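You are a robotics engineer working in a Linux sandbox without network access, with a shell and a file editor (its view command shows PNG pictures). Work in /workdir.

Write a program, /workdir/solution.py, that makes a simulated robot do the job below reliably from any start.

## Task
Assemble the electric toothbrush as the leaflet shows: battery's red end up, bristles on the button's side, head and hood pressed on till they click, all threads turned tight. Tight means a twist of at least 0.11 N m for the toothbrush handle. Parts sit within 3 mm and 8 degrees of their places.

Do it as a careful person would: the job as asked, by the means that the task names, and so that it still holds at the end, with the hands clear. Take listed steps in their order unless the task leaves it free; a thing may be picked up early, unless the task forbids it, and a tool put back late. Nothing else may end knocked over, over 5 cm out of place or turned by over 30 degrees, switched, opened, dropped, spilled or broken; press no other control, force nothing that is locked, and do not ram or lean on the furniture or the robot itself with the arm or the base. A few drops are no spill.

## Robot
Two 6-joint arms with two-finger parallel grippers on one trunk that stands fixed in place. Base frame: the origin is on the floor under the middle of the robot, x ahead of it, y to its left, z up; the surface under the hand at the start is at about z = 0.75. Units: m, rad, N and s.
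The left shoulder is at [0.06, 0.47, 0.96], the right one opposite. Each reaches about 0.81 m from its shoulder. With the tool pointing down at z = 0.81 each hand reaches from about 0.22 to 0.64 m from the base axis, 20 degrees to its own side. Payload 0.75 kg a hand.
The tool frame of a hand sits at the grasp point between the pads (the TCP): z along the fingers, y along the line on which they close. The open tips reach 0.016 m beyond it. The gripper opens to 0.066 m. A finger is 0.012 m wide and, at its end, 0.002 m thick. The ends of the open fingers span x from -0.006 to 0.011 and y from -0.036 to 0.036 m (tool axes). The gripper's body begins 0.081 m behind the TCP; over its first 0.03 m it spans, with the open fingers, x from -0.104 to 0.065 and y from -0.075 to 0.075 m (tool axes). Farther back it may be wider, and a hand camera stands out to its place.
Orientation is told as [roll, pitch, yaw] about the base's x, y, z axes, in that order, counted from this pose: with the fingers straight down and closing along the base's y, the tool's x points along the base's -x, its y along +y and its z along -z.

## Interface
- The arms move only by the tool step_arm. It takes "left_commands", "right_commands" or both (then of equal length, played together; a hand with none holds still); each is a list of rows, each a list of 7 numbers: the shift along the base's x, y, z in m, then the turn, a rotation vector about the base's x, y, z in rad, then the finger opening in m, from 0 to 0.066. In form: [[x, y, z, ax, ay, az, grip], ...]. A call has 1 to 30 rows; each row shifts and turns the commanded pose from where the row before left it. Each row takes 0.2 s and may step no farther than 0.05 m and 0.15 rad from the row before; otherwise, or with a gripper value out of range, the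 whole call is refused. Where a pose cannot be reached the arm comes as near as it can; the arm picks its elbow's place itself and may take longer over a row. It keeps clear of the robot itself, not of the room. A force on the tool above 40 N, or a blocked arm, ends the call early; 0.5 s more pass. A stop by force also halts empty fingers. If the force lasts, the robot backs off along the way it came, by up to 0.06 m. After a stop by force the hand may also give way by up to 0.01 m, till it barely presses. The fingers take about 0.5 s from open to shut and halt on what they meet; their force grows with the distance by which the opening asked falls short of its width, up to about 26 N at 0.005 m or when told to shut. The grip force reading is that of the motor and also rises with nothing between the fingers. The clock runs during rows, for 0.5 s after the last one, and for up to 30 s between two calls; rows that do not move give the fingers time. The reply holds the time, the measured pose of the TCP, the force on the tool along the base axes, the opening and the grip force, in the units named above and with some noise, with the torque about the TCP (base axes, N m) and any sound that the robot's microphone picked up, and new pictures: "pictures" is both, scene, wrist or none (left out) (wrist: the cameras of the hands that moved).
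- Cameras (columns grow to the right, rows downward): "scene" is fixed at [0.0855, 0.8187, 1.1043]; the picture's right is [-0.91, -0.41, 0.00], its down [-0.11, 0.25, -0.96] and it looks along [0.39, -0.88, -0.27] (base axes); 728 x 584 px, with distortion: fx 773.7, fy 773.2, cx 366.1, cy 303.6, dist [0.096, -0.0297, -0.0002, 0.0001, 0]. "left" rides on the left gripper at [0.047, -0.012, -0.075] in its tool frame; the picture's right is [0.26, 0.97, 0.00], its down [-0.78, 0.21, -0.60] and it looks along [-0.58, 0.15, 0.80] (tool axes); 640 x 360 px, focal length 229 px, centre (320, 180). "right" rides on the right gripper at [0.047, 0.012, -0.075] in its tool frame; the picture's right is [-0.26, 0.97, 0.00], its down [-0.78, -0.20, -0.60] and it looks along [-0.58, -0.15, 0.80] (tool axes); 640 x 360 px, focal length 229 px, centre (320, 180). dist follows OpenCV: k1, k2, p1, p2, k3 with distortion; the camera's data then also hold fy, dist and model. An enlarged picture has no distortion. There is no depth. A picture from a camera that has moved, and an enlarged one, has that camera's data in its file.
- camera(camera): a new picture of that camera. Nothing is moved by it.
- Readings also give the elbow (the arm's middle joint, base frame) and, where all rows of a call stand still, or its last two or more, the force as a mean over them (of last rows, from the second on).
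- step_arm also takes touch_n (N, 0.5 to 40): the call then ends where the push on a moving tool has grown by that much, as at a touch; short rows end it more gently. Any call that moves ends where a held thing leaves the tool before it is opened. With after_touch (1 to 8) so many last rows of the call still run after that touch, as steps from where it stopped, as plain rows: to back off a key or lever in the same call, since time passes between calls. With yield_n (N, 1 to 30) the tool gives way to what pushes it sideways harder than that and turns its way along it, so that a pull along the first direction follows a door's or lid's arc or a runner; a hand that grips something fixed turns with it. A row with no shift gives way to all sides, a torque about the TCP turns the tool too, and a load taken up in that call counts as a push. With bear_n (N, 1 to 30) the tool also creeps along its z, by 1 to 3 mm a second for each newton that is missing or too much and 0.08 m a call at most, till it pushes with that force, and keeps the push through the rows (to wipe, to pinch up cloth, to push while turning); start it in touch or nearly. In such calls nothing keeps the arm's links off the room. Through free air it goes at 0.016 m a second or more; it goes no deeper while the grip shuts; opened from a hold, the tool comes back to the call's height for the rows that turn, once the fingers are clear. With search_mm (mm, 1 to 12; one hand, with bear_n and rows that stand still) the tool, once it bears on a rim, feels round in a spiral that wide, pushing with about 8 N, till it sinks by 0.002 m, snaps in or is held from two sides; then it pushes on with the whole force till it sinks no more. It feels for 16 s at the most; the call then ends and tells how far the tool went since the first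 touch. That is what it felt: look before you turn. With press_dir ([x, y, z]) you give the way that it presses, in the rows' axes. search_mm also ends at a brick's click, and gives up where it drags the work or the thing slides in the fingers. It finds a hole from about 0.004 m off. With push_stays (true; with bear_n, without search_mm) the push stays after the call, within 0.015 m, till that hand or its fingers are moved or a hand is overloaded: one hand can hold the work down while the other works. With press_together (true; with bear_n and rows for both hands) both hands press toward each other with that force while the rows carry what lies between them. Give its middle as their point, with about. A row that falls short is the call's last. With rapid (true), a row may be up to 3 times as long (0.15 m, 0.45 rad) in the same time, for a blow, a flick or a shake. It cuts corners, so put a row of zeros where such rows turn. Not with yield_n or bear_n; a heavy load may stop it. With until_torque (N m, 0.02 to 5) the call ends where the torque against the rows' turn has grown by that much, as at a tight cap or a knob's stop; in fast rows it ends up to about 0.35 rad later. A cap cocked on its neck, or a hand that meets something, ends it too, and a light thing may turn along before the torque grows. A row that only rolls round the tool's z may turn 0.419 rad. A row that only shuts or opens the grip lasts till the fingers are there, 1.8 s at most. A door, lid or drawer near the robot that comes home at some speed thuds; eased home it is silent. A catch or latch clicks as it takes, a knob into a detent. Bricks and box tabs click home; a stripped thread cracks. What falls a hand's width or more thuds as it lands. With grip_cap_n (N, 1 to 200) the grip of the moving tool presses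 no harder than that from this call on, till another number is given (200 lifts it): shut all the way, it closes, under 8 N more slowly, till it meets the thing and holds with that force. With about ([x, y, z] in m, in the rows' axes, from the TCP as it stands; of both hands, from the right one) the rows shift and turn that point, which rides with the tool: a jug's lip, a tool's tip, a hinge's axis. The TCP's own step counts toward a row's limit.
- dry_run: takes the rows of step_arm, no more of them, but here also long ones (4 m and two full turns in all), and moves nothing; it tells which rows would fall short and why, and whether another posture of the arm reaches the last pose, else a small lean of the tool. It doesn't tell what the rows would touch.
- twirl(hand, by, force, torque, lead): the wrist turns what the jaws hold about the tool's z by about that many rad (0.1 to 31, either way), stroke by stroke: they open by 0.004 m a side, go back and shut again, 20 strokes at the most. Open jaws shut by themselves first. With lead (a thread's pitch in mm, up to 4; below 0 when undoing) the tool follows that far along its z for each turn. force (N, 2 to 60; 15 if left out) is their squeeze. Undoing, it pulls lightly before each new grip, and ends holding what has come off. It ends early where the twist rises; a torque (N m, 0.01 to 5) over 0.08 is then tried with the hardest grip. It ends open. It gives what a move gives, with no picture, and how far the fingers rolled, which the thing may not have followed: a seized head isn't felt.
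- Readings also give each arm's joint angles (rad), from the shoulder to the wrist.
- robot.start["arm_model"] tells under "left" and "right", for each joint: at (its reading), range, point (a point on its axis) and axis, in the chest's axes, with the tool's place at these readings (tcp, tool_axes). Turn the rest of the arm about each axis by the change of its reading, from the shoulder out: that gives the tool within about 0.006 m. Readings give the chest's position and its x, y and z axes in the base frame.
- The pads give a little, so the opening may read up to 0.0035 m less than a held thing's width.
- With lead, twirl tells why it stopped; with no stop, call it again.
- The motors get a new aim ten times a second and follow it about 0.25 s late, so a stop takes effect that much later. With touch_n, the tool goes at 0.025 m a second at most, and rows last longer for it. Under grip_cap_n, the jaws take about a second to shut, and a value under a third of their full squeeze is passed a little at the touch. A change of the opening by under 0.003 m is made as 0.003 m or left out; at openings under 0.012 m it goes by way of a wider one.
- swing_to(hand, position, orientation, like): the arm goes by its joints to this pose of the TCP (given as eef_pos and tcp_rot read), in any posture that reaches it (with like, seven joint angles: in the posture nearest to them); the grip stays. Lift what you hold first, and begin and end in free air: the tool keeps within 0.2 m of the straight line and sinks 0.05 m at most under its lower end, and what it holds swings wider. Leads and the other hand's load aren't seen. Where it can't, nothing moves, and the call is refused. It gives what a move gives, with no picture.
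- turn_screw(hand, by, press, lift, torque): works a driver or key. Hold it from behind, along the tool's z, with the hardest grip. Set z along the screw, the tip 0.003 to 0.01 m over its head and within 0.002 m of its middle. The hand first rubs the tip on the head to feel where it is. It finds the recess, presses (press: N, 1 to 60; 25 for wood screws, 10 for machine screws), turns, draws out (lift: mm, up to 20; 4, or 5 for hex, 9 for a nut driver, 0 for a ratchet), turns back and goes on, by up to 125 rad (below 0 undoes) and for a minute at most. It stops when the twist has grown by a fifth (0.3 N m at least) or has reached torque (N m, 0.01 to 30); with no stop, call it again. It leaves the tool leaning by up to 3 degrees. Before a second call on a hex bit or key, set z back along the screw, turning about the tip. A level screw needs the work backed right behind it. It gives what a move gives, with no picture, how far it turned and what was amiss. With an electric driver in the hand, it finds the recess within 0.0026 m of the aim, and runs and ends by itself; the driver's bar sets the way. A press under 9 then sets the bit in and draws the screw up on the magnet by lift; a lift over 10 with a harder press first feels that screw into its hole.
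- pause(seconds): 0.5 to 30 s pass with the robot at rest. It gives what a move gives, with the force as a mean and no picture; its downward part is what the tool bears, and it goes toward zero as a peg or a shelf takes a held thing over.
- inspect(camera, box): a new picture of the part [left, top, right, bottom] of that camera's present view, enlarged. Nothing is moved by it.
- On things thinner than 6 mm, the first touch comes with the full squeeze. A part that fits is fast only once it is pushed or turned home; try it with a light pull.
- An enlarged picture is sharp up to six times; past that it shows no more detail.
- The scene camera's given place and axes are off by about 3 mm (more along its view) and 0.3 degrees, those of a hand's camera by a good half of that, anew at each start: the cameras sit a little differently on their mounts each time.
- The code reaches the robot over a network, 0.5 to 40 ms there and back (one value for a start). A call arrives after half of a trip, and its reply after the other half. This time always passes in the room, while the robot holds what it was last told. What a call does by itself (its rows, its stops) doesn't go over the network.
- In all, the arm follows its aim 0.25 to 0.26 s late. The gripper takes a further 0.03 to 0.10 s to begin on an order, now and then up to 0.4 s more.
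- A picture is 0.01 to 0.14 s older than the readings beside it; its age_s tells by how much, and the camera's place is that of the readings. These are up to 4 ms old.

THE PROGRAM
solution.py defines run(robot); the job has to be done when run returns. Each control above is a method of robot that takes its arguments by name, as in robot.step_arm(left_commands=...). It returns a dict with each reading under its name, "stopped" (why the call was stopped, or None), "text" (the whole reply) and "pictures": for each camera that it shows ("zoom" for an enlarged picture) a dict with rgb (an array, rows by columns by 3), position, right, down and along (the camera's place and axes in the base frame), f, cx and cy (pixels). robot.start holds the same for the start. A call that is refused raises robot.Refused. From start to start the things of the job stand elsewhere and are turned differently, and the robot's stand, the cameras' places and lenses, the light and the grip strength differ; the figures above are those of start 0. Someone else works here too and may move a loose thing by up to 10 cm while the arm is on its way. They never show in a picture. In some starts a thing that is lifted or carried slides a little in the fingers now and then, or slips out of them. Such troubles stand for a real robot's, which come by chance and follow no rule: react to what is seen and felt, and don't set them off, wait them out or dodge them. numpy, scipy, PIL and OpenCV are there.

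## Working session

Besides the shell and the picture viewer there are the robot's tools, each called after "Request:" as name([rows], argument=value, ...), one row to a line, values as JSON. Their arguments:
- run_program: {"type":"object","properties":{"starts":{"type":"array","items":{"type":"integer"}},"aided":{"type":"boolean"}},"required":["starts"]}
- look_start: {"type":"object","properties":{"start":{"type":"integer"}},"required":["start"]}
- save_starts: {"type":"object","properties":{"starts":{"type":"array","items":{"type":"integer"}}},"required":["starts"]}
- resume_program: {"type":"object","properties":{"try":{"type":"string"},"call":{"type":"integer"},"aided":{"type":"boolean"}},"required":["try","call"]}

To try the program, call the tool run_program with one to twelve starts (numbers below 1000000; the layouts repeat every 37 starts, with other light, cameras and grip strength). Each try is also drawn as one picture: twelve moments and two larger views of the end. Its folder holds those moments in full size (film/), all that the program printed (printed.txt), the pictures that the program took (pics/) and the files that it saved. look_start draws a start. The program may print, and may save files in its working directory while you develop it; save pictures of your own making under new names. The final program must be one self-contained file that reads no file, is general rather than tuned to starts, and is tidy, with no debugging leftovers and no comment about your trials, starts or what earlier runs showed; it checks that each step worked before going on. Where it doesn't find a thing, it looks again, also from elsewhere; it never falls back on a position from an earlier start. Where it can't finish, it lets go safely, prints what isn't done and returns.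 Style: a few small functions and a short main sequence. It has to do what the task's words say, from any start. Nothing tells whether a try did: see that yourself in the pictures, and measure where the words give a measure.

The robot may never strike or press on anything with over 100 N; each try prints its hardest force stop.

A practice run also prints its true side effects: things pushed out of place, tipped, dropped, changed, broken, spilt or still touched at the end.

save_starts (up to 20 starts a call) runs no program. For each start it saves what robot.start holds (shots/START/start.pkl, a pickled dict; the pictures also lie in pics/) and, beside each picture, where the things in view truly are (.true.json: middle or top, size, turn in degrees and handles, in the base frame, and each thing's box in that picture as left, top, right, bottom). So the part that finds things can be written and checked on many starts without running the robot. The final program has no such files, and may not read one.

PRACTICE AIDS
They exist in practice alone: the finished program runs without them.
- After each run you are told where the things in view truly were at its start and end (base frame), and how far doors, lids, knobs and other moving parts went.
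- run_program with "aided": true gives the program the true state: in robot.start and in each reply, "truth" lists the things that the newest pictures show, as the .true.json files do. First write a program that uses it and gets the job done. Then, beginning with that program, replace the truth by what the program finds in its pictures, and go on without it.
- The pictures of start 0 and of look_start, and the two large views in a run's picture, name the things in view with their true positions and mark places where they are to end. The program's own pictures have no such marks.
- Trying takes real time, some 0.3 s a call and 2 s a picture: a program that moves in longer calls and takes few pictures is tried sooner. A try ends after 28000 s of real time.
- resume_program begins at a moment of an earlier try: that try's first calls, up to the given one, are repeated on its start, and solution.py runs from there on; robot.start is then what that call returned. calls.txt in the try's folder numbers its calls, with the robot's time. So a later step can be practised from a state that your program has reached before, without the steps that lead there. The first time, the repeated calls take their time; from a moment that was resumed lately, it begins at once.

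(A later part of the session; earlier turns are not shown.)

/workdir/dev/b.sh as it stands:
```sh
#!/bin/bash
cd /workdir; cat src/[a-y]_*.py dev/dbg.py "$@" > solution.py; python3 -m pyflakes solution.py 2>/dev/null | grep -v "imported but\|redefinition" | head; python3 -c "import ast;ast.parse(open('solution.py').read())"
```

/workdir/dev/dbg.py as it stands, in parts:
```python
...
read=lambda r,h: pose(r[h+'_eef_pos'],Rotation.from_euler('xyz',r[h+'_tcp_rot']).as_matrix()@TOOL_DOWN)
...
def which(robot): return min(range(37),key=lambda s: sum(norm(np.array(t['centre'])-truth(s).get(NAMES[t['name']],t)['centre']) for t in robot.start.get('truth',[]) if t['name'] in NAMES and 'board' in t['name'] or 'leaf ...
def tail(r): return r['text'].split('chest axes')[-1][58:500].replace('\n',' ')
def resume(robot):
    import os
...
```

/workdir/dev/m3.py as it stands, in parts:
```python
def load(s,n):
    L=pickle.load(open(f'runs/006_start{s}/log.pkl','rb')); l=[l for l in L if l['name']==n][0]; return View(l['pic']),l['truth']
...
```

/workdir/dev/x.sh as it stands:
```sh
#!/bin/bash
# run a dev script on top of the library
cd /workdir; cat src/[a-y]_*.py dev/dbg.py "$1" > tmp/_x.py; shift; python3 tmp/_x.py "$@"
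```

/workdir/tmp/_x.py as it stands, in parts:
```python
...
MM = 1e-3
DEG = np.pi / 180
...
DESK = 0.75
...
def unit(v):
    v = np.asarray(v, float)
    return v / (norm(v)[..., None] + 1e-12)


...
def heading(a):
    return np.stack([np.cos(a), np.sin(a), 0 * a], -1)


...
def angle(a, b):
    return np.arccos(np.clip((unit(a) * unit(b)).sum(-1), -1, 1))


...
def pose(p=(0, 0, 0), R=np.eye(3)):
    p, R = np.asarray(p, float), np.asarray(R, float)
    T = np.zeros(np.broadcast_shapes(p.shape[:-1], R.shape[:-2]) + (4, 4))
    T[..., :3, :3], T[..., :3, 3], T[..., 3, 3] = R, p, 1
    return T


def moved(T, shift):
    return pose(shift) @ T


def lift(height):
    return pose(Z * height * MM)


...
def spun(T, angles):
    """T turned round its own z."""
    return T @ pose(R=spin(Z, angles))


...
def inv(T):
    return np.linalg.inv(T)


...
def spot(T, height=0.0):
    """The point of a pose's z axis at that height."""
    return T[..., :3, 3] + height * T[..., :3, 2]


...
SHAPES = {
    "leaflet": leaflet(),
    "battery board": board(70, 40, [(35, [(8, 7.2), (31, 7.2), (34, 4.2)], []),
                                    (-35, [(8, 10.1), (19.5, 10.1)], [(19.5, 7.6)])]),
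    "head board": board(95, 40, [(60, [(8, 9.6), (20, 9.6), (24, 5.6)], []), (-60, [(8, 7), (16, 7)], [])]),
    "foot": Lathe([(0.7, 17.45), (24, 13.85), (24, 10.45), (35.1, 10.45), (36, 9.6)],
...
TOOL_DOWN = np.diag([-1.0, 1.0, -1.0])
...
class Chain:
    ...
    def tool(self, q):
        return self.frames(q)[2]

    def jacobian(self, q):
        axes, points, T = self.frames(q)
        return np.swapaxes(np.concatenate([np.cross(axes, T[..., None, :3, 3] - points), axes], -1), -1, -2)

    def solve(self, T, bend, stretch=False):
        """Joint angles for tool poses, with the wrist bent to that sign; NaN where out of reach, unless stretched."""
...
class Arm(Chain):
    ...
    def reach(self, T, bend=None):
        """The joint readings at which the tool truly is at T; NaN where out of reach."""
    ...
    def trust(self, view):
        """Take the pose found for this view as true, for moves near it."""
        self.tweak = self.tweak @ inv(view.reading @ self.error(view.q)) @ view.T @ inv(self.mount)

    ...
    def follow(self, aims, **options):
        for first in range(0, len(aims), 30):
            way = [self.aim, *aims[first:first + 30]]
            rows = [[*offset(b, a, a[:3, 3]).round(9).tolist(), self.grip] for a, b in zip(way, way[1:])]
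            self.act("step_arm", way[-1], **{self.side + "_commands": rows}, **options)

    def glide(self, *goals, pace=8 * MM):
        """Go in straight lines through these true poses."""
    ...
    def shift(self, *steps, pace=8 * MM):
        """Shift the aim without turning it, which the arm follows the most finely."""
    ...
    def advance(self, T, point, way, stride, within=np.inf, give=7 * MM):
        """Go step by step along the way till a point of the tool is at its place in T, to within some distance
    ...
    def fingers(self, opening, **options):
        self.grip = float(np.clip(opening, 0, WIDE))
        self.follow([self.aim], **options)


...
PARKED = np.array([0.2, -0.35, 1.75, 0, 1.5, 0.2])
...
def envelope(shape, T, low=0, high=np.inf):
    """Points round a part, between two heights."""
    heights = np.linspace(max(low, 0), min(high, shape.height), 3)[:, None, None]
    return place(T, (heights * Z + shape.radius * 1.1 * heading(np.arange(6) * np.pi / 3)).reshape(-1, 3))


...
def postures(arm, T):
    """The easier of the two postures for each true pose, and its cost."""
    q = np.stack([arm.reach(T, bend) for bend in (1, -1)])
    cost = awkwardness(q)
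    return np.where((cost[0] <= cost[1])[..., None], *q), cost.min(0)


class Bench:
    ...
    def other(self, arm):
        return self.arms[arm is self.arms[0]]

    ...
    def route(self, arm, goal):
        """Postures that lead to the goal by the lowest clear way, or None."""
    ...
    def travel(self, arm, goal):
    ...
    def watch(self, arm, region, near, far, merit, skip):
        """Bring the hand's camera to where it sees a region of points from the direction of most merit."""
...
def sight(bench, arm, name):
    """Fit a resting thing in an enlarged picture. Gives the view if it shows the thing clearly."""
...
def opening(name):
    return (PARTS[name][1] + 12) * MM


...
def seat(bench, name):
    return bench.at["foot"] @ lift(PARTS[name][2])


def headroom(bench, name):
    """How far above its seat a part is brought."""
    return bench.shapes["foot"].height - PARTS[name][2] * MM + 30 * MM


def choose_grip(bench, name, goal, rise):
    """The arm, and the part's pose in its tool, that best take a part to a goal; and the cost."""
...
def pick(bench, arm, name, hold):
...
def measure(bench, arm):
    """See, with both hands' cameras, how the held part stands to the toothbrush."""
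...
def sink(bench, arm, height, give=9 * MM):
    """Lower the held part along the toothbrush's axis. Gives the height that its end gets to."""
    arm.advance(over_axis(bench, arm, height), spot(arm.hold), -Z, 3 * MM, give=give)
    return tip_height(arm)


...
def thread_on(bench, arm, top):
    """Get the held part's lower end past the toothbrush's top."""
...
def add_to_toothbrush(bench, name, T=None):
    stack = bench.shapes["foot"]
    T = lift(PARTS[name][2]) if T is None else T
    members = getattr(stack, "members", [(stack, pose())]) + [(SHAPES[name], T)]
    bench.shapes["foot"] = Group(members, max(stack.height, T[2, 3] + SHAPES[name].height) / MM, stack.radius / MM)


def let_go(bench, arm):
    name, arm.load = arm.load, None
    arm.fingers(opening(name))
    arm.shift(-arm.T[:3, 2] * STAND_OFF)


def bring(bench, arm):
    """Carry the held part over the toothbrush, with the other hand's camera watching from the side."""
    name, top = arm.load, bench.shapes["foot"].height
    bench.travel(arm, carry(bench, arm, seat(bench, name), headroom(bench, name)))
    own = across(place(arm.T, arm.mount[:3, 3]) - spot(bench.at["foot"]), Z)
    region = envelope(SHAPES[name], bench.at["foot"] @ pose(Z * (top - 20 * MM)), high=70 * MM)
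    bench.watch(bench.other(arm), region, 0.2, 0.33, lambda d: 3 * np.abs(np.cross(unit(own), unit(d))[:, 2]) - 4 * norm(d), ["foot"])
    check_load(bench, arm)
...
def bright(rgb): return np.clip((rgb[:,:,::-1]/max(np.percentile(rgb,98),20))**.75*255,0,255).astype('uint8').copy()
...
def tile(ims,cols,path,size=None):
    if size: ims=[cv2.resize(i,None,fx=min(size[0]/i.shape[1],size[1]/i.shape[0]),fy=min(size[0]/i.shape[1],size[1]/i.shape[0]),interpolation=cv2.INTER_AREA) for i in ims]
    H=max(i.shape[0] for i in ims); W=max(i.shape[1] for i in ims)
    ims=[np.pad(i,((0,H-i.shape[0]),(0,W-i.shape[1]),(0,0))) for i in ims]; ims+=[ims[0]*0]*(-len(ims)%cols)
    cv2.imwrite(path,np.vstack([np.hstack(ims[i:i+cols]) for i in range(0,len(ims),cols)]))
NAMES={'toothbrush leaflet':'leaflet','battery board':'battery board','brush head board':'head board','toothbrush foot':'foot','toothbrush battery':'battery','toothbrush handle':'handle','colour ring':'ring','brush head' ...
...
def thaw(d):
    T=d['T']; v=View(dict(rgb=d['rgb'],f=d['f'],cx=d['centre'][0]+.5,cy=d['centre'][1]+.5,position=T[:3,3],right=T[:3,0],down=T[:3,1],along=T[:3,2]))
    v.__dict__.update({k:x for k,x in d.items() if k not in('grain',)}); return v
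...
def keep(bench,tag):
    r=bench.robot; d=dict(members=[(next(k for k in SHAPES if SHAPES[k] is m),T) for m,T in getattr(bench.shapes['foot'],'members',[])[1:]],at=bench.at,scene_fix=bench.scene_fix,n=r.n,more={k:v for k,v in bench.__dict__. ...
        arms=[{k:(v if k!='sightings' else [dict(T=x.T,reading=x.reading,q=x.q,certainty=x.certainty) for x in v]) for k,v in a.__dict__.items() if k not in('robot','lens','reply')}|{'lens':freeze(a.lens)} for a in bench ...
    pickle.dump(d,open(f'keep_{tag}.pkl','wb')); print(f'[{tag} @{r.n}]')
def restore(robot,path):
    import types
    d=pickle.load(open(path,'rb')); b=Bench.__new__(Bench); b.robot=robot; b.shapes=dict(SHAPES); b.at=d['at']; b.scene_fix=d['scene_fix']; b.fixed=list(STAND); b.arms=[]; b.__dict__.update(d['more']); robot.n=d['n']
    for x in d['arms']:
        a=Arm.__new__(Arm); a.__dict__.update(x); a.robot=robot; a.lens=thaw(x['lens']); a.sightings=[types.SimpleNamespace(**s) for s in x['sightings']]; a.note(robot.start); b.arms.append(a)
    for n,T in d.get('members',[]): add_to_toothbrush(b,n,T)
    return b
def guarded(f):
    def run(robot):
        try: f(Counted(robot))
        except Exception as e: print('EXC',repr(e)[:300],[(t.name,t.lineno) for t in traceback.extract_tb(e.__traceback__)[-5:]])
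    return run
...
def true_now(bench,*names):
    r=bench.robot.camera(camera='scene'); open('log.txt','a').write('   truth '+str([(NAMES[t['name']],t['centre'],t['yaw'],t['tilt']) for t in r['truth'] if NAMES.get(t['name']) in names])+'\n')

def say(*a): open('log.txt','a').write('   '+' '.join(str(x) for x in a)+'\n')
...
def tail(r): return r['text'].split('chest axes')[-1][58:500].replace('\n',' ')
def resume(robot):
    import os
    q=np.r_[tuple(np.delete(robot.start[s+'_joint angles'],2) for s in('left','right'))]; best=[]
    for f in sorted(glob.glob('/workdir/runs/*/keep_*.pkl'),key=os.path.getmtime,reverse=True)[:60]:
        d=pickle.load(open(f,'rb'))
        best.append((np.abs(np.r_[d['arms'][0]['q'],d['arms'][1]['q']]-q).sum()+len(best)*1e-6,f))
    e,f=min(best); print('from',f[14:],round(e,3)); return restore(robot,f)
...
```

```bash
cd /workdir && cat runs/026_start42/log.txt
```

```text
   grip battery left 1.33 20
0 sight battery 0.46
   adv 12.7/2.5 8.8/3.9 3.5/2.2 0.6/0.5 -0.5/0.3
   adv 3.6/1.4 0.2/2.3 0.0/2.6 -0.9/0.9
- grasp battery miss=[0.3,-0.7,1.1] turn=[0.2,0.44,-0.18]
- gap battery gap=12.8 force=32.8
   adv 8.0/1.6 7.3/2.5 6.2/2.6 3.6/1.8 -0.9/0.9
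   adv 24.3/0.9 16.2/1.2 9.5/0.7 1.4/0.8 -0.4/1.1
1 load battery 0.42 change=[0.4,-0.9,1.1,-0.2,0.8,0.0]
2 measure battery [0.64, 0.62]
3 measure battery [0.64, 0.62] change=[-0.07,-0.01,0.03,0.13,0.01,-0.07] off=[3.6,1.8,64.0] tilt=[0.78,-0.04]
   adv 4.9/1.1 2.1/0.3 1.8/0.6 0.3/0.9
4 measure battery [0.62, 0.65]
5 measure battery [0.62, 0.65] change=[1.4,0.8,0.2,-0.3,0.5,0.1] off=[-1.2,1.4,44.4] tilt=[0.01,-0.29]
   adv 10.7/2.7 7.8/1.5 7.6/1.4 8.0/3.6 7.5/5.5 7.6/4.9
   adv 8.5/0.8 8.9/2.0 8.6/4.3 6.5/6.6 3.4/2.5 -0.4/0.5
6 measure battery [0.61, 0.63]
7 measure battery [0.61, 0.63] change=[0.1,-0.2,-0.1,-0.1,2.3,0.1] off=[2.1,-2.6,45.4] tilt=[1.2,-2.5]
   adv 8.2/2.6 4.5/1.9 2.0/0.9 -1.0/1.5
8 measure battery [0.64, 0.66]
9 measure battery [0.64, 0.66] change=[-0.06,-0.25,0.04,-0.07,0.22,0.03] off=[-0.5,1.6,43.9] tilt=[0.23,-0.0]
   adv 10.6/2.5 6.0/0.9 2.7/0.2 2.7/1.4 2.4/3.3 -2.7/0.5
   adv 12.4/0.4 9.9/0.5 7.9/0.5 4.8/0.2 0.9/1.3 -0.7/1.7
   sunk 11.320058743966133
   truth [('foot', [0.366, -0.034, 0.768], -76.0, 0), ('battery', [0.367, -0.034, 0.781], 14.0, 0)]
   grip handle left 1.35 70
10 sight handle 0.5
   adv 12.2/2.0 8.3/2.7 4.2/2.0 -0.0/1.4
   adv 5.2/0.8 2.3/0.6 -0.6/1.6 -3.7/3.4 -3.9/1.6 -4.3/0.6
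- grasp handle miss=[0.3,1.0,4.2] turn=[0.25,0.36,-0.64]
- gap handle gap=24.7 force=32.7
   adv 7.9/0.6 8.0/1.9 7.5/2.5 4.5/0.7 3.2/0.8 -0.5/0.8
   adv 22.8/1.9 14.8/1.6 5.3/1.5 0.4/0.8
11 load handle 0.44 change=[-0.0,1.0,-0.3,-0.4,1.5,-0.0]
12 measure handle [0.64, 0.66]
13 measure handle [0.64, 0.66] change=[-0.04,-0.01,-0.05,0.01,-0.25,-0.02] off=[0.2,-2.3,89.5] tilt=[1.1,1.1]
   adv 7.7/1.8 5.8/1.1 1.1/0.5 -0.4/1.0
14 measure handle [0.63, 0.64]
15 measure handle [0.63, 0.64] change=[0.51,0.31,-0.58,-0.05,-0.14,-0.01] off=[-1.2,1.1,63.2] tilt=[0.26,0.24]
   adv 10.2/1.0 7.2/0.7 4.7/0.5 1.3/0.4 0.1/0.5
   adv 5.1/0.7 2.1/0.8 0.3/0.4
   sunk 42.45255684738813
16 measure handle [0.64, 0.7]
17 measure handle [0.64, 0.7] change=[0.21,-0.47,0.57,0.05,-0.01,-0.03] off=[-0.2,0.1,42.4] tilt=[-0.02,0.31]
   adv 9.8/0.2 5.6/0.6 2.7/0.3 1.1/0.4 -0.5/0.2
   sunk 29.12278143029989
   truth [('foot', [0.366, -0.034, 0.768], -76.0, 0), ('handle', [0.367, -0.034, 0.833], 128.0, 0)]
   truth [('foot', [0.367, -0.034, 0.768], -75.0, 0), ('handle', [0.367, -0.034, 0.833], 128.0, 0)]
```

```bash
cd /workdir && cat > dev/e11.py <<'EOF'
def state(bench,arm,tag=''):
    r=arm.reply; s=arm.side; t={NAMES.get(x['name']):x for x in bench.robot.camera(camera='scene')['truth']}
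    f=lambda n: (t[n]['centre'],t[n]['yaw'],t[n]['tilt']) if n in t else None
    say(tag,'q5',round(arm.q[5],2),'z',round((arm.T[2,3]-DESK)*1e3,1),'F',r[s+'_force'],'M',r[s+'_moment'],'gap',arm.gap,f('foot'),f('handle'))
def top(bench,arm,height,roll):
    T=pose(spot(bench.at['foot'],height*MM),TOOL_DOWN); q=arm.reach(T,1); return spun(T,arm.mirror*(roll*arm.mirror-q[5]))
def main(robot):
    bench=resume(robot); arm=bench.arms[1]; bench.travel(bench.arms[0],PARKED); arm.fingers(.04)
    T=top(bench,arm,108,-2.0); bench.travel(arm,arm.reach(moved(T,Z*.05),1))
    view=sight(bench,arm,'foot'); arm.trust(view); T=top(bench,arm,108,-2.0)
    arm.glide(moved(T,Z*.02)); arm.advance(T,0*Z,-Z,4*MM,1*MM); state(bench,arm,'open'); keep(bench,'top')
    arm.fingers(0); state(bench,arm,'shut')
    for k in range(3):
        arm.follow([spun(arm.aim,a) for a in (.2,.4,.6)]); state(bench,arm,'roll')
    for k in range(3):
        arm.follow([spun(arm.aim,a) for a in (.2,.4,.6)],bear_n=10); arm.aim=arm.reading; state(bench,arm,'bear'); say(tail(arm.reply))
run=guarded(main)
EOF
dev/b.sh dev/e11.py
```

```text
(no output)
```

Request:
resume_program(try="026_start42", call=160, aided=true)

```text
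start 42: the program ran to its end; ended at 193 s after 29 calls; force stops 0; side effects: tb handle is still touched; picture: runs/027_start42/film.png
truly, at the start (base frame, m): toothbrush foot middle [0.369, -0.039, 0.768], turned -75.0 degrees; toothbrush battery middle [0.357, 0.152, 0.783], turned 74.0 degrees; colour ring middle [0.384, -0.124, 0.77], turned -90.0 degrees; toothbrush handle middle [0.33, 0.083, 0.771], turned -3.0 degrees; brush head middle [0.383, -0.184, 0.79], turned -90.0 degrees; toothbrush hood middle [0.299, -0.263, 0.762], turned -7.0 degrees; toothbrush leaflet middle [0.549, 0.005, 0.883], turned -87.0 degrees; battery board middle [0.359, 0.145, 0.767], turned -85.0 degrees; brush head board middle [0.384, -0.184, 0.762], turned -90.0 degrees; hand soap pump middle [0.726, -0.186, 0.937], slid to -0.0 (shut 0.0, open 0.013); hand soap bottle collar middle [0.734, -0.193, 0.836], turned -132.0 degrees; pointed cap middle [0.727, -0.065, 0.841], turned -90.0 degrees; hand soap bottle middle [0.734, -0.193, 0.828], turned -132.0 degrees; round cap middle [0.733, -0.099, 0.829], turned -82.0 degrees; saline bottle middle [0.727, -0.065, 0.787], turned -90.0 degrees; cooling lotion bottle middle [0.733, -0.099, 0.788], turned -82.0 degrees
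truly, at the end (base frame, m): toothbrush foot middle [0.368, -0.032, 0.768], turned -117.0 degrees; colour ring middle [0.384, -0.124, 0.77], turned -90.0 degrees; toothbrush handle middle [0.368, -0.033, 0.832], turned -78.0 degrees; brush head middle [0.383, -0.184, 0.79], turned -90.0 degrees; toothbrush hood middle [0.299, -0.263, 0.762], turned -7.0 degrees; toothbrush leaflet middle [0.549, 0.005, 0.883], turned -87.0 degrees; brush head board middle [0.384, -0.184, 0.762], turned -90.0 degrees; battery board middle [0.359, 0.145, 0.767], turned -85.0 degrees; pointed cap middle [0.727, -0.065, 0.841], turned -90.0 degrees; saline bottle middle [0.727, -0.065, 0.787], turned -90.0 degrees; round cap middle [0.733, -0.099, 0.829], turned -82.0 degrees; cooling lotion bottle middle [0.733, -0.099, 0.788], turned -82.0 degrees; hand soap pump middle [0.726, -0.186, 0.937], slid to -0.0 (shut 0.0, open 0.013); hand soap bottle collar middle [0.734, -0.193, 0.836], turned -132.0 degrees; hand soap bottle middle [0.734, -0.193, 0.828], turned -132.0 degrees; leather pouch middle [0.753, 0.098, 0.789]
truly, parts that move: hand soap pump slides from 0 (shut) to 13 (open) mm: -0 at the start, -0 to -0 on the way, -0 at the end
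from 026_start42/keep_handle.pkl 0.021
[top @175]
```

```bash
cd /workdir && cat runs/027_start42/log.txt
```

```text
0 sight foot 0.74
   adv 15.0/1.3 9.6/1.3 5.3/1.3 1.6/0.8 0.9/1.0 -1.0/0.2
   open q5 -2.0 z 107.1 F [1.0, 2.6, 3.5] M [-0.29, 0.12, 0.04] gap 0.04 ([0.367, -0.034, 0.768], -75.0, 0) ([0.367, -0.034, 0.833], 128.0, 0)
   shut q5 -2.0 z 107.0 F [-5.8, -7.2, 2.0] M [0.22, -0.24, 0.01] gap 0.0239 ([0.367, -0.034, 0.768], -75.0, 0) ([0.367, -0.034, 0.833], 128.0, 0)
   roll q5 -1.41 z 106.7 F [6.0, 6.9, 7.1] M [-0.28, 0.18, 0.06] gap 0.0239 ([0.367, -0.034, 0.768], -83.0, 0) ([0.367, -0.034, 0.833], 94.0, 0)
   roll q5 -0.81 z 106.7 F [-0.1, 1.0, 3.8] M [-0.05, -0.15, 0.04] gap 0.0239 ([0.367, -0.034, 0.768], -101.0, 0) ([0.367, -0.034, 0.833], 60.0, 0)
   roll q5 -0.21 z 106.5 F [2.7, 3.2, 3.5] M [-0.1, -0.12, 0.05] gap 0.0239 ([0.367, -0.034, 0.768], -109.0, 0) ([0.367, -0.034, 0.833], 25.0, 0)
   bear q5 0.39 z 106.4 F [-0.5, -0.9, 9.2] M [-0.35, 0.08, 0.02] gap 0.0239 ([0.367, -0.033, 0.768], -113.0, 0) ([0.368, -0.033, 0.832], -9.0, 1)
   ]]
   bear q5 0.99 z 106.3 F [1.2, 0.2, 11.8] M [-0.49, 0.14, 0.05] gap 0.0239 ([0.368, -0.032, 0.768], -115.0, 1) ([0.369, -0.033, 0.832], -44.0, 1)
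   ]]
   bear q5 1.58 z 105.8 F [4.0, 7.3, 14.0] M [-0.68, 0.14, 0.13] gap 0.0239 ([0.368, -0.032, 0.768], -117.0, 1) ([0.368, -0.033, 0.832], -78.0, 1)
   ]]
```

```bash
cd /workdir && python3 - <<'EOF'
s=open('dev/e11.py').read(); a=s.index('def main')
open('dev/e11.py','w').write(s[:a]+'''def main(robot):
    bench=resume(robot); arm=bench.arms[1]
    for stroke in range(4):
        arm.fingers(0); state(bench,arm,'shut')
        for k in range(4):
            try: arm.follow([spun(arm.aim,a) for a in (.25,.5,.75,1.0)],bear_n=15)
            except Mishap as e: say(e)
            arm.aim=arm.reading; state(bench,arm,'bear')
        arm.fingers(.036); keep(bench,f's{stroke}'); arm.follow([spun(arm.aim,-a) for a in np.arange(1,11)*.4]); state(bench,arm,'back')
run=guarded(main)
''')
s=open('dev/dbg.py').read()
s=s.replace("def tail(r): return r['text'].split('chest axes')[-1][58:500].replace('\\n',' ')","def tail(r): return r['text'].split('chest axes')[-1][62:500].replace('\\n',' ')")
open('dev/dbg.py','w').write(s)
EOF
sed -i "s/(t\[n\]\['centre'\],t\[n\]\['yaw'\],t\[n\]\['tilt'\])/[round(c*1e3) for c in t[n]['centre']]+[int(t[n]['yaw']),t[n]['tilt']]/" dev/e11.py; dev/b.sh dev/e11.py
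```

```text
(no output)
```

Request:
resume_program(try="027_start42", call=175, aided=true)

```text
start 42: the program ran to its end; ended at 226 s after 52 calls; force stops 0; side effects: tb handle is still touched; picture: runs/028_start42/film.png
truly, at the start (base frame, m): toothbrush foot middle [0.369, -0.039, 0.768], turned -75.0 degrees; toothbrush battery middle [0.357, 0.152, 0.783], turned 74.0 degrees; colour ring middle [0.384, -0.124, 0.77], turned -90.0 degrees; toothbrush handle middle [0.33, 0.083, 0.771], turned -3.0 degrees; brush head middle [0.383, -0.184, 0.79], turned -90.0 degrees; toothbrush hood middle [0.299, -0.263, 0.762], turned -7.0 degrees; toothbrush leaflet middle [0.549, 0.005, 0.883], turned -87.0 degrees; battery board middle [0.359, 0.145, 0.767], turned -85.0 degrees; brush head board middle [0.384, -0.184, 0.762], turned -90.0 degrees; hand soap pump middle [0.726, -0.186, 0.937], slid to -0.0 (shut 0.0, open 0.013); hand soap bottle collar middle [0.734, -0.193, 0.836], turned -132.0 degrees; pointed cap middle [0.727, -0.065, 0.841], turned -90.0 degrees; hand soap bottle middle [0.734, -0.193, 0.828], turned -132.0 degrees; round cap middle [0.733, -0.099, 0.829], turned -82.0 degrees; saline bottle middle [0.727, -0.065, 0.787], turned -90.0 degrees; cooling lotion bottle middle [0.733, -0.099, 0.788], turned -82.0 degrees
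truly, at the end (base frame, m): toothbrush foot middle [0.395, 0.032, 0.766], turned -10.0 degrees; colour ring middle [0.384, -0.124, 0.77], turned -90.0 degrees; toothbrush handle middle [0.378, -0.028, 0.763], turned 165.0 degrees; brush head middle [0.383, -0.184, 0.79], turned -90.0 degrees; toothbrush hood middle [0.299, -0.263, 0.762], turned -7.0 degrees; brush head board middle [0.384, -0.184, 0.762], turned -90.0 degrees; battery board middle [0.359, 0.145, 0.767], turned -85.0 degrees; toothbrush leaflet middle [0.549, 0.005, 0.883], turned -87.0 degrees; saline bottle middle [0.727, -0.065, 0.787], turned -90.0 degrees; pointed cap middle [0.727, -0.065, 0.841], turned -90.0 degrees; cooling lotion bottle middle [0.733, -0.099, 0.788], turned -82.0 degrees; round cap middle [0.733, -0.099, 0.829], turned -82.0 degrees; hand soap bottle middle [0.734, -0.193, 0.828], turned -132.0 degrees; leather pouch middle [0.753, 0.098, 0.789]; hand soap bottle collar middle [0.734, -0.193, 0.836], turned -132.0 degrees; hand soap pump middle [0.726, -0.186, 0.937], slid to -0.0 (shut 0.0, open 0.013)
truly, parts that move: hand soap pump slides from 0 (shut) to 13 (open) mm: -0 at the start, -0 to -0 on the way, -0 at the end
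from 027_start42/keep_top.pkl 0.016
[s0 @186]
[s1 @199]
[s2 @212]
[s3 @225]
```

```bash
cd /workdir && cat runs/028_start42/log.txt | sed 's/, /,/g'
```

```text
   shut q5 -2.0 z 107.4 F [-5.0,-7.1,2.2] M [0.18,-0.26,-0.02] gap 0.0239 [367,-34,768,-75,0] [367,-34,833,128,0]
   bear q5 -1.01 z 106.5 F [0.6,0.6,16.8] M [-0.56,0.24,0.1] gap 0.0239 [369,-31,768,-87,0] [369,-31,833,71,0]
   bear q5 -0.02 z 106.1 F [4.1,5.0,17.1] M [-0.57,-0.09,0.11] gap 0.0239 [370,-30,768,-88,1] [371,-31,833,14,2]
   bear q5 0.98 z 105.2 F [0.4,-0.5,16.8] M [-0.35,-0.28,0.1] gap 0.0239 [370,-29,768,-92,2] [372,-30,832,-43,2]
   bear q5 1.96 z 104.4 F [5.0,6.1,16.7] M [-0.52,0.12,0.11] gap 0.0239 [370,-28,768,-93,0] [370,-29,832,-100,0]
   back q5 -2.03 z 76.8 F [3.6,5.2,-4.3] M [0.17,-0.19,-0.02] gap 0.0358 [362,-33,768,-83,0] [362,-33,832,-90,0]
   shut q5 -2.03 z 77.1 F [0.8,1.3,0.2] M [0.19,-0.18,-0.05] gap 0.0263 [362,-35,768,-83,0] [362,-35,832,-90,0]
   bear q5 -1.03 z 76.4 F [-3.8,-5.9,12.1] M [-0.23,0.09,0.03] gap 0.0261 [369,-28,768,-119,0] [369,-28,831,-146,1]
   bear q5 -0.04 z 75.3 F [-3.1,-3.9,15.7] M [-0.41,-0.09,0.14] gap 0.0261 [370,-25,768,-123,1] [371,-25,831,158,1]
   bear q5 0.95 z 74.2 F [3.2,4.0,17.7] M [-0.68,0.01,0.11] gap 0.0263 [371,-23,768,-129,3] [372,-25,831,100,3]
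   bear q5 1.94 z 72.8 F [4.1,5.9,15.5] M [-0.46,0.18,0.15] gap 0.0263 [371,-22,768,-131,1] [369,-23,831,42,2]
   back q5 -2.07 z 63.3 F [-0.9,-2.5,6.2] M [0.04,-0.23,0.02] gap 0.0362 [363,-19,772,-56,17] [369,-36,833,-98,17]
   shut q5 -2.07 z 63.1 F [2.0,1.6,8.6] M [-0.2,0.13,0.08] gap 0.0272 [363,-18,772,-56,17] [369,-36,833,-98,17]
   bear q5 -1.06 z 62.5 F [-0.8,-4.3,15.0] M [-0.12,0.16,0.04] gap 0.0268 [371,-11,772,-87,19] [366,-31,832,-155,19]
   bear q5 -0.08 z 62.1 F [0.5,1.4,15.3] M [-0.33,0.13,0.15] gap 0.0268 [373,-8,772,-96,18] [361,-23,832,149,18]
   bear q5 0.9 z 61.4 F [3.8,2.9,15.0] M [-0.07,0.02,0.1] gap 0.0266 [375,-13,771,-112,11] [364,-19,832,93,11]
   bear q5 1.86 z 60.4 F [5.8,5.1,15.7] M [-0.35,-0.16,0.15] gap 0.0266 [375,-18,769,-123,3] [375,-21,831,36,3]
   back q5 -2.17 z 61.5 F [-3.4,-6.1,16.8] M [0.22,-0.46,-0.07] gap 0.0365 [377,-1,773,-96,26] [378,-29,831,-98,26]
   shut q5 -2.18 z 63.0 F [1.5,-0.5,18.3] M [0.18,-0.09,-0.02] gap 0.0272 [375,-4,773,-95,23] [376,-29,831,-97,23]
   bear q5 -1.15 z 63.2 F [-1.7,-1.8,17.2] M [0.18,0.01,0.02] gap 0.0272 [372,-3,773,-93,24] [365,-28,831,-156,24]
   bear q5 -0.2 z 63.3 F [0.1,1.4,17.0] M [0.14,-0.2,0.14] gap 0.0272 [371,-4,773,-97,21] [361,-24,831,149,21]
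   bear q5 0.73 z 61.9 F [4.5,4.4,16.5] M [-0.1,0.01,0.17] gap 0.0272 [372,-5,771,-103,15] [365,-21,832,92,15]
   bear q5 1.66 z 60.2 F [6.1,4.3,17.9] M [-0.25,0.02,0.21] gap 0.0272 [373,-6,771,-103,15] [375,-22,832,34,15]
   back q5 -2.44 z 37.0 F [-6.6,-6.5,2.8] M [0.07,-0.31,-0.04] gap 0.0362 [395,32,766,-10,93] [378,-28,763,165,93]
```

```bash
cd /workdir && ls runs/023_start49/film runs/023_start49/pics | head -40
```

```text
runs/023_start49/film:
00_44s.png
01_55s.png
02_66s.png
03_77s.png
04_90s.png
05_99s.png
06_105s.png
07_118s.png
08_136s.png
09_151s.png
10_161s.png
11_164s.png

runs/023_start49/pics:
112_scene.json
112_scene.png
118_zoom.json
118_zoom.png
151_zoom.json
151_zoom.png
152_zoom.json
152_zoom.png
153_zoom.json
153_zoom.png
161_zoom.json
161_zoom.png
162_zoom.json
162_zoom.png
172_zoom.json
172_zoom.png
173_zoom.json
173_zoom.png
183_zoom.json
183_zoom.png
184_zoom.json
184_zoom.png
185_scene.json
185_scene.png
188_scene.json
```

View /workdir/runs/023_start49/film.png

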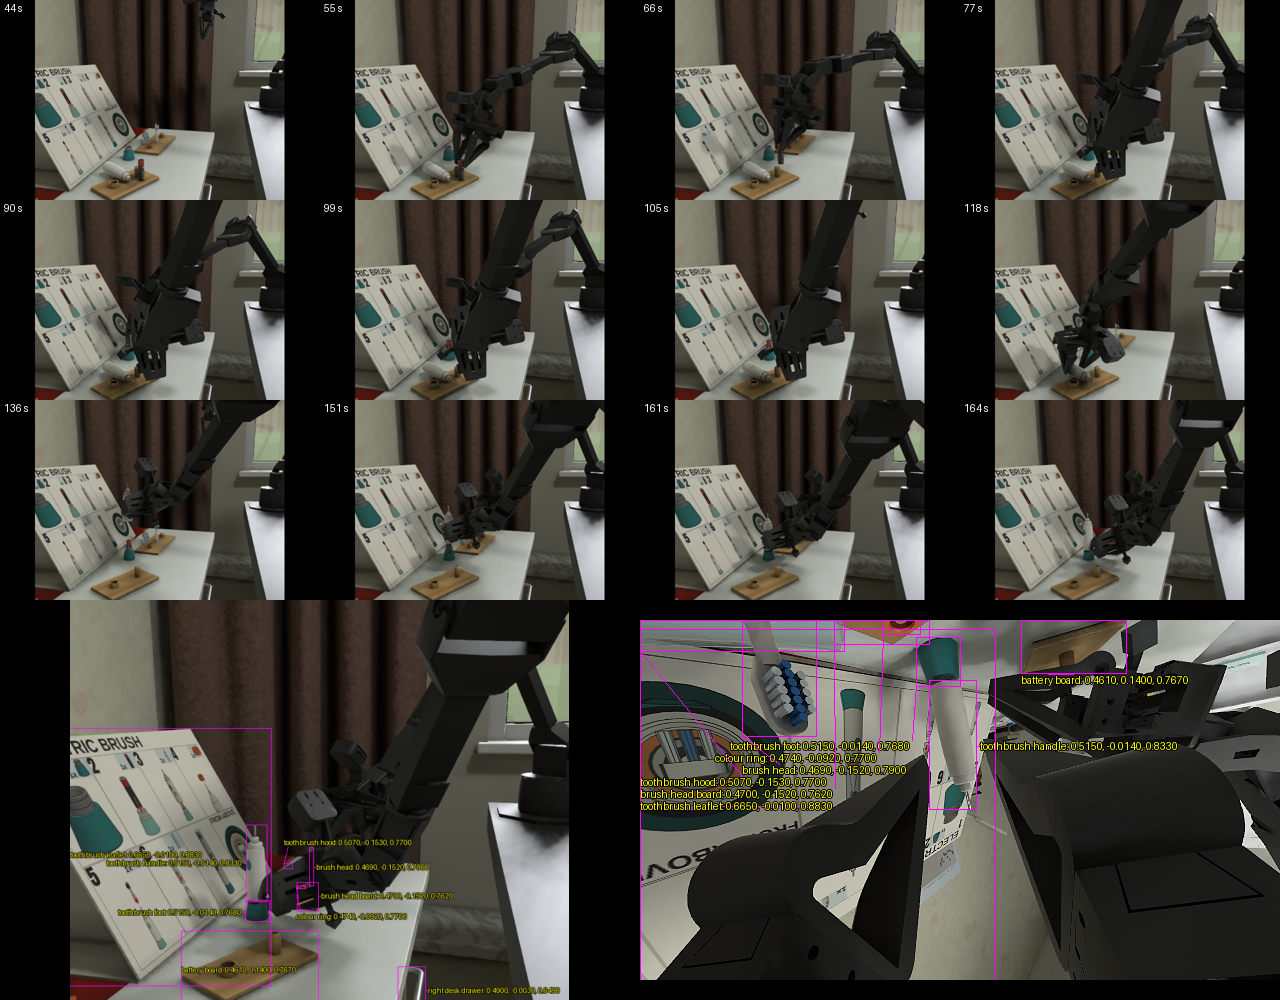

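```bash
cd /workdir && python3 - <<'EOF'
s=open('dev/e11.py').read(); a=s.index('def main')
s=s[:a].replace("'F',r[s+'_force'],'M',r[s+'_moment'],'gap',arm.gap,","'xy',(arm.T[:2,3]*1e3).round(1),'F',r[s+'_force'],'Mz',r[s+'_moment'][2],")
open('dev/e11.py','w').write(s+'''K=np.array([150,220,220,60,130,20.])
def main(robot):
    bench=resume(robot); arm=bench.arms[1]; data=[]
    def aimq(): return arm.solve(arm.aim,1)
    def go(q,n=3): arm.follow(arm.tool(np.linspace(aimq(),q,n+1)[1:])); data.append((aimq(),arm.solve(arm.reading,1),arm.reply['right_force'],arm.reply['right_moment']))
    for stroke in range(5):
        arm.fingers(0); q0=aimq(); d=arm.jacobian(arm.q).T@np.r_[0,0,-1,0,0,0]/K; F=15 if stroke<2 else 25
        if stroke in(0,2):
            for f in np.arange(5,F+1,5): go(q0+d*f); state(bench,arm,f'push{f}')
        else: go(q0+d*F)
        for k in range(1,5):
            go(q0+d*F+np.eye(6)[5]*k*1.1,8); state(bench,arm,'turn')
        go(q0+np.eye(6)[5]*4.4); arm.fingers(.038); go(q0,30); state(bench,arm,'back'); keep(bench,f's{stroke}')
        pickle.dump(data,open('data.pkl','wb'))
run=guarded(main)
''')
EOF
dev/b.sh dev/e11.py
```

```text
(no output)
```

Request:
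resume_program(try="027_start42", call=175, aided=true)

```text
start 42: the program ran to its end; ended at 289 s after 84 calls; force stops 0; side effects: none; picture: runs/029_start42/film.png
truly, at the start (base frame, m): toothbrush foot middle [0.369, -0.039, 0.768], turned -75.0 degrees; toothbrush battery middle [0.357, 0.152, 0.783], turned 74.0 degrees; colour ring middle [0.384, -0.124, 0.77], turned -90.0 degrees; toothbrush handle middle [0.33, 0.083, 0.771], turned -3.0 degrees; brush head middle [0.383, -0.184, 0.79], turned -90.0 degrees; toothbrush hood middle [0.299, -0.263, 0.762], turned -7.0 degrees; toothbrush leaflet middle [0.549, 0.005, 0.883], turned -87.0 degrees; battery board middle [0.359, 0.145, 0.767], turned -85.0 degrees; brush head board middle [0.384, -0.184, 0.762], turned -90.0 degrees; hand soap pump middle [0.726, -0.186, 0.937], slid to -0.0 (shut 0.0, open 0.013); hand soap bottle collar middle [0.734, -0.193, 0.836], turned -132.0 degrees; pointed cap middle [0.727, -0.065, 0.841], turned -90.0 degrees; hand soap bottle middle [0.734, -0.193, 0.828], turned -132.0 degrees; round cap middle [0.733, -0.099, 0.829], turned -82.0 degrees; saline bottle middle [0.727, -0.065, 0.787], turned -90.0 degrees; cooling lotion bottle middle [0.733, -0.099, 0.788], turned -82.0 degrees
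truly, at the end (base frame, m): toothbrush foot middle [0.365, -0.039, 0.768], turned 101.0 degrees; colour ring middle [0.384, -0.124, 0.77], turned -90.0 degrees; toothbrush handle middle [0.365, -0.039, 0.828], turned -47.0 degrees; brush head middle [0.383, -0.184, 0.79], turned -90.0 degrees; toothbrush hood middle [0.299, -0.263, 0.762], turned -7.0 degrees; brush head board middle [0.384, -0.184, 0.762], turned -90.0 degrees; toothbrush leaflet middle [0.549, 0.005, 0.883], turned -87.0 degrees; battery board middle [0.359, 0.145, 0.767], turned -85.0 degrees; pointed cap middle [0.727, -0.065, 0.841], turned -90.0 degrees; saline bottle middle [0.727, -0.065, 0.787], turned -90.0 degrees; round cap middle [0.733, -0.099, 0.829], turned -82.0 degrees; cooling lotion bottle middle [0.733, -0.099, 0.788], turned -82.0 degrees; hand soap pump middle [0.726, -0.186, 0.937], slid to -0.0 (shut 0.0, open 0.013); hand soap bottle collar middle [0.734, -0.193, 0.836], turned -132.0 degrees; hand soap bottle middle [0.734, -0.193, 0.828], turned -132.0 degrees; leather pouch middle [0.753, 0.098, 0.789]
truly, parts that move: hand soap pump slides from 0 (shut) to 13 (open) mm: -0 at the start, -0 to -0 on the way, -0 at the end
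from 027_start42/keep_top.pkl 0.016
[s0 @194]
[s1 @208]
[s2 @231]
[s3 @245]
[s4 @259]
```

```bash
cd /workdir && cat runs/029_start42/log.txt | sed 's/, /,/g'
```

```text
   push5 q5 -2.0 z 107.1 xy [368.7 -34.9] F [-0.8,-1.1,10.5] Mz -0.01 [367,-34,768,-75,0] [367,-35,833,128,0]
   push10 q5 -2.0 z 107.0 xy [368.8 -35. ] F [3.3,4.8,19.0] Mz 0.06 [367,-34,768,-75,0] [367,-35,833,128,0]
   push15 q5 -2.0 z 106.8 xy [368.6 -35.2] F [4.3,4.9,23.2] Mz 0.01 [367,-34,768,-75,0] [367,-35,833,128,0]
   turn q5 -0.91 z 106.4 xy [368.3 -35.1] F [-0.8,-0.4,22.2] Mz 0.1 [367,-35,768,-76,0] [367,-35,832,65,0]
   turn q5 0.19 z 105.6 xy [368.  -35.1] F [5.5,8.0,24.9] Mz 0.04 [367,-35,768,-76,0] [367,-35,832,3,0]
   turn q5 1.29 z 105.2 xy [367.7 -34.6] F [3.9,4.1,22.5] Mz 0.05 [366,-35,768,-77,0] [366,-35,832,-61,0]
   turn q5 2.39 z 104.9 xy [368.4 -34.8] F [1.3,1.3,20.0] Mz 0.02 [366,-35,768,-78,0] [367,-35,831,-124,0]
   back q5 -2.0 z 102.1 xy [368.5 -37. ] F [1.4,1.5,0.9] Mz 0.0 [366,-35,768,-78,0] [366,-35,831,-124,0]
   turn q5 -0.91 z 100.9 xy [367.4 -37. ] F [-4.2,-5.0,15.7] Mz 0.05 [366,-36,768,-79,1] [365,-36,831,174,1]
   turn q5 0.19 z 100.5 xy [366.6 -36.3] F [-4.2,-5.5,16.2] Mz 0.07 [366,-37,768,-80,1] [365,-36,830,111,1]
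   turn q5 1.29 z 100.0 xy [366.3 -35.6] F [1.2,2.5,16.9] Mz 0.09 [366,-37,768,-82,1] [365,-36,830,48,1]
   turn q5 2.39 z 99.4 xy [367.5 -36.1] F [-3.3,-5.6,14.7] Mz 0.03 [365,-38,768,-83,0] [366,-37,830,-15,1]
   back q5 -2.0 z 101.5 xy [368.6 -36.9] F [3.9,5.9,0.0] Mz 0.08 [365,-38,768,-83,0] [365,-38,830,-15,0]
   push5 q5 -2.0 z 99.7 xy [367.8 -37.8] F [1.3,3.6,4.9] Mz 0.06 [364,-38,768,-83,0] [365,-38,830,-15,1]
   push10 q5 -2.0 z 99.5 xy [367.8 -37.8] F [1.6,1.3,10.0] Mz -0.03 [364,-38,768,-83,0] [365,-38,830,-15,1]
   push15 q5 -2.0 z 99.2 xy [367.7 -37.8] F [6.1,6.1,19.2] Mz 0.09 [364,-38,768,-83,0] [364,-38,830,-15,1]
   push20 q5 -2.0 z 99.1 xy [367.7 -37.8] F [6.9,8.3,24.7] Mz 0.01 [364,-38,768,-83,0] [364,-38,829,-15,0]
   push25 q5 -2.0 z 98.9 xy [367.5 -38. ] F [-2.5,-1.4,26.6] Mz 0.04 [364,-38,768,-83,0] [364,-38,829,-15,0]
   turn q5 -0.91 z 98.5 xy [366.8 -39.4] F [-4.8,-6.0,26.0] Mz 0.09 [364,-39,768,-83,0] [364,-38,829,-78,0]
   turn q5 0.18 z 97.9 xy [365.7 -38.4] F [4.4,4.5,29.7] Mz 0.06 [364,-38,768,-84,1] [365,-38,829,-141,1]
   turn q5 1.29 z 97.2 xy [365.1 -37.5] F [0.0,1.3,26.5] Mz 0.06 [364,-38,768,-84,0] [364,-38,828,156,0]
   turn q5 2.38 z 96.9 xy [364.9 -37.8] F [-4.1,-4.0,25.9] Mz 0.17 [363,-40,768,-122,0] [363,-40,828,94,0]
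   back q5 -1.99 z 101.4 xy [368.2 -37.4] F [-1.6,-2.4,0.3] Mz 0.02 [364,-40,768,-123,0] [364,-40,828,93,0]
   turn q5 -0.92 z 99.3 xy [366.2 -38.1] F [3.2,3.3,30.0] Mz 0.24 [363,-37,768,179,0] [364,-37,828,31,0]
   turn q5 0.18 z 99.1 xy [365.5 -37.7] F [-0.2,-1.0,29.7] Mz 0.15 [365,-37,768,116,0] [365,-37,828,-32,0]
   turn q5 1.27 z 98.9 xy [365.9 -37.3] F [2.7,2.9,31.9] Mz 0.23 [365,-38,768,54,0] [366,-38,828,-94,0]
   turn q5 2.38 z 98.7 xy [366.3 -37.4] F [4.2,6.0,31.2] Mz 0.22 [364,-40,768,-10,0] [364,-40,828,-157,0]
   back q5 -2.0 z 101.3 xy [368.1 -37.6] F [-4.9,-6.4,-1.2] Mz -0.04 [365,-38,768,-11,0] [365,-38,828,-159,0]
   turn q5 -0.92 z 100.3 xy [366. -38.] F [-5.8,-6.2,27.1] Mz 0.2 [363,-37,768,-72,0] [364,-37,828,141,0]
   turn q5 0.17 z 99.5 xy [365.5 -37.5] F [3.9,6.4,30.9] Mz 0.28 [364,-37,768,-132,0] [365,-37,828,80,0]
   turn q5 1.28 z 99.2 xy [365.6 -36.8] F [1.9,3.7,32.1] Mz 0.3 [365,-38,768,165,0] [365,-38,828,17,0]
   turn q5 2.38 z 98.7 xy [366.4 -37. ] F [2.5,3.8,30.6] Mz 0.34 [365,-39,768,102,0] [365,-39,828,-46,0]
   back q5 -1.99 z 101.5 xy [367.8 -37.3] F [0.3,1.8,1.3] Mz 0.01 [365,-39,768,101,0] [365,-39,828,-47,0]
```

```bash
cd /workdir && cat > dev/e12.py <<'EOF'
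def fetch(bench,name,goal=None):
    cost,arm,hold=choose_grip(bench,name,seat(bench,name) if goal is None else goal,headroom(bench,name)); say('grip',name,arm and arm.side,round(cost,2),arm and round(angle(hold[:3,2],-Z)/DEG))
    pick(bench,arm,name,hold); bring(bench,arm); return arm
def main(robot):
    bench=resume(robot); arm=bench.arms[1]; bench.shapes['foot']=SHAPES['foot']; add_to_toothbrush(bench,'handle'); bench.at['foot']=pose((.365,-.039,DESK))
    arm.shift(Z*.05); bench.travel(arm,PARKED)
    for want in (-137,-175,-100):
        bench.watch(arm,envelope(bench.shapes['foot'],bench.at['foot']),.15,.2,lambda d: 5*unit(d)@heading(want*DEG),['foot']); sight(bench,arm,'foot')
    keep(bench,'looked')
    arm=fetch(bench,'ring'); keep(bench,'brought'); thread_on(bench,arm,132); say('sunk',sink(bench,arm,120)); measure(bench,arm);  say('sunk',sink(bench,arm,109,5*MM)); measure(bench,arm); true_now(bench,'foot','ring')
    let_go(bench,arm); add_to_toothbrush(bench,'ring'); true_now(bench,'foot','ring'); sight(bench,bench.other(arm),'foot'); keep(bench,'ring')
run=guarded(main)
EOF
dev/b.sh dev/e12.py
```

```text
(no output)
```

Request:
resume_program(try="029_start42", call=259, aided=true)

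```text
start 42: the program ran to its end; ended at 322 s after 16 calls; force stops 0; side effects: none; picture: runs/030_start42/film.png
truly, at the start (base frame, m): toothbrush foot middle [0.369, -0.039, 0.768], turned -75.0 degrees; toothbrush battery middle [0.357, 0.152, 0.783], turned 74.0 degrees; colour ring middle [0.384, -0.124, 0.77], turned -90.0 degrees; toothbrush handle middle [0.33, 0.083, 0.771], turned -3.0 degrees; brush head middle [0.383, -0.184, 0.79], turned -90.0 degrees; toothbrush hood middle [0.299, -0.263, 0.762], turned -7.0 degrees; toothbrush leaflet middle [0.549, 0.005, 0.883], turned -87.0 degrees; battery board middle [0.359, 0.145, 0.767], turned -85.0 degrees; brush head board middle [0.384, -0.184, 0.762], turned -90.0 degrees; hand soap pump middle [0.726, -0.186, 0.937], slid to -0.0 (shut 0.0, open 0.013); hand soap bottle collar middle [0.734, -0.193, 0.836], turned -132.0 degrees; pointed cap middle [0.727, -0.065, 0.841], turned -90.0 degrees; hand soap bottle middle [0.734, -0.193, 0.828], turned -132.0 degrees; round cap middle [0.733, -0.099, 0.829], turned -82.0 degrees; saline bottle middle [0.727, -0.065, 0.787], turned -90.0 degrees; cooling lotion bottle middle [0.733, -0.099, 0.788], turned -82.0 degrees
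truly, at the end (base frame, m): toothbrush foot middle [0.365, -0.039, 0.768], turned 101.0 degrees; colour ring middle [0.384, -0.124, 0.77], turned -90.0 degrees; toothbrush handle middle [0.365, -0.039, 0.828], turned -47.0 degrees; brush head middle [0.383, -0.184, 0.79], turned -90.0 degrees; toothbrush hood middle [0.299, -0.263, 0.762], turned -7.0 degrees; brush head board middle [0.384, -0.184, 0.762], turned -90.0 degrees; toothbrush leaflet middle [0.549, 0.005, 0.883], turned -87.0 degrees; battery board middle [0.359, 0.145, 0.767], turned -85.0 degrees; hand soap pump middle [0.726, -0.186, 0.937], slid to -0.0 (shut 0.0, open 0.013); pointed cap middle [0.727, -0.065, 0.841], turned -90.0 degrees; round cap middle [0.733, -0.099, 0.829], turned -82.0 degrees; hand soap bottle collar middle [0.734, -0.193, 0.836], turned -132.0 degrees; hand soap bottle middle [0.734, -0.193, 0.828], turned -132.0 degrees; saline bottle middle [0.727, -0.065, 0.787], turned -90.0 degrees; cooling lotion bottle middle [0.733, -0.099, 0.788], turned -82.0 degrees; clear sprayer hood middle [0.795, -0.015, 0.844], turned -80.0 degrees
truly, parts that move: hand soap pump slides from 0 (shut) to 13 (open) mm: -0 at the start, -0 to -0 on the way, -0 at the end
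from 029_start42/keep_s4.pkl 0.009
[looked @272]
EXC Mishap('the right arm stopped: out of reach') [('travel', 847), ('swing', 664), ('follow', 673), ('_act2', 1502), ('act', 647)]
```

```bash
cd /workdir && cat runs/030_start42/log.txt | sed 's/, /,/g'
```

```text
0 sight foot 0.65
1 sight foot 0.68
2 sight foot 0.66
   grip ring right 1.62 0
```

```bash
cd /workdir && tail -3 runs/030_start42/calls.txt; cat > dev/t.py <<'EOF'
ims=[]
for n in range(3):
    v=thaw(pickle.load(open(f'runs/030_start42/v{n:03d}.pkl','rb'))[0]); ims.append(bright(v.rgb))
tile(ims,2,'tmp/a.png')
d=pickle.load(open('runs/030_start42/keep_looked.pkl','rb')); print(d['arms'][1]['q'])
class R:
    Refused=KeyError
r=R(); r.start=pickle.load(open('shots/5/start.pkl','rb')); b=restore(r,'runs/030_start42/keep_looked.pkl')
for a,x in zip(b.arms,d['arms']): a.q=x['q']
cost,arm,hold=choose_grip(b,'ring',seat(b,'ring'),headroom(b,'ring')); arm.gap=opening('ring')
print(b.route(arm,postures(arm,b.at['ring']@inv(hold)@lift(-45))[0]))
EOF
dev/x.sh dev/t.py
```

```text
273 318.6 s step_arm
274 320.1 s step_arm
275 322.3 s step_arm
[ 0.784  0.304  2.489 -0.206 -0.798  1.395]
[array([ 0.781,  0.071,  2.475, -0.315, -0.557,  1.526]), array([ 0.8  ,  0.592,  1.503,  0.061,  1.04 , -0.228])]
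```

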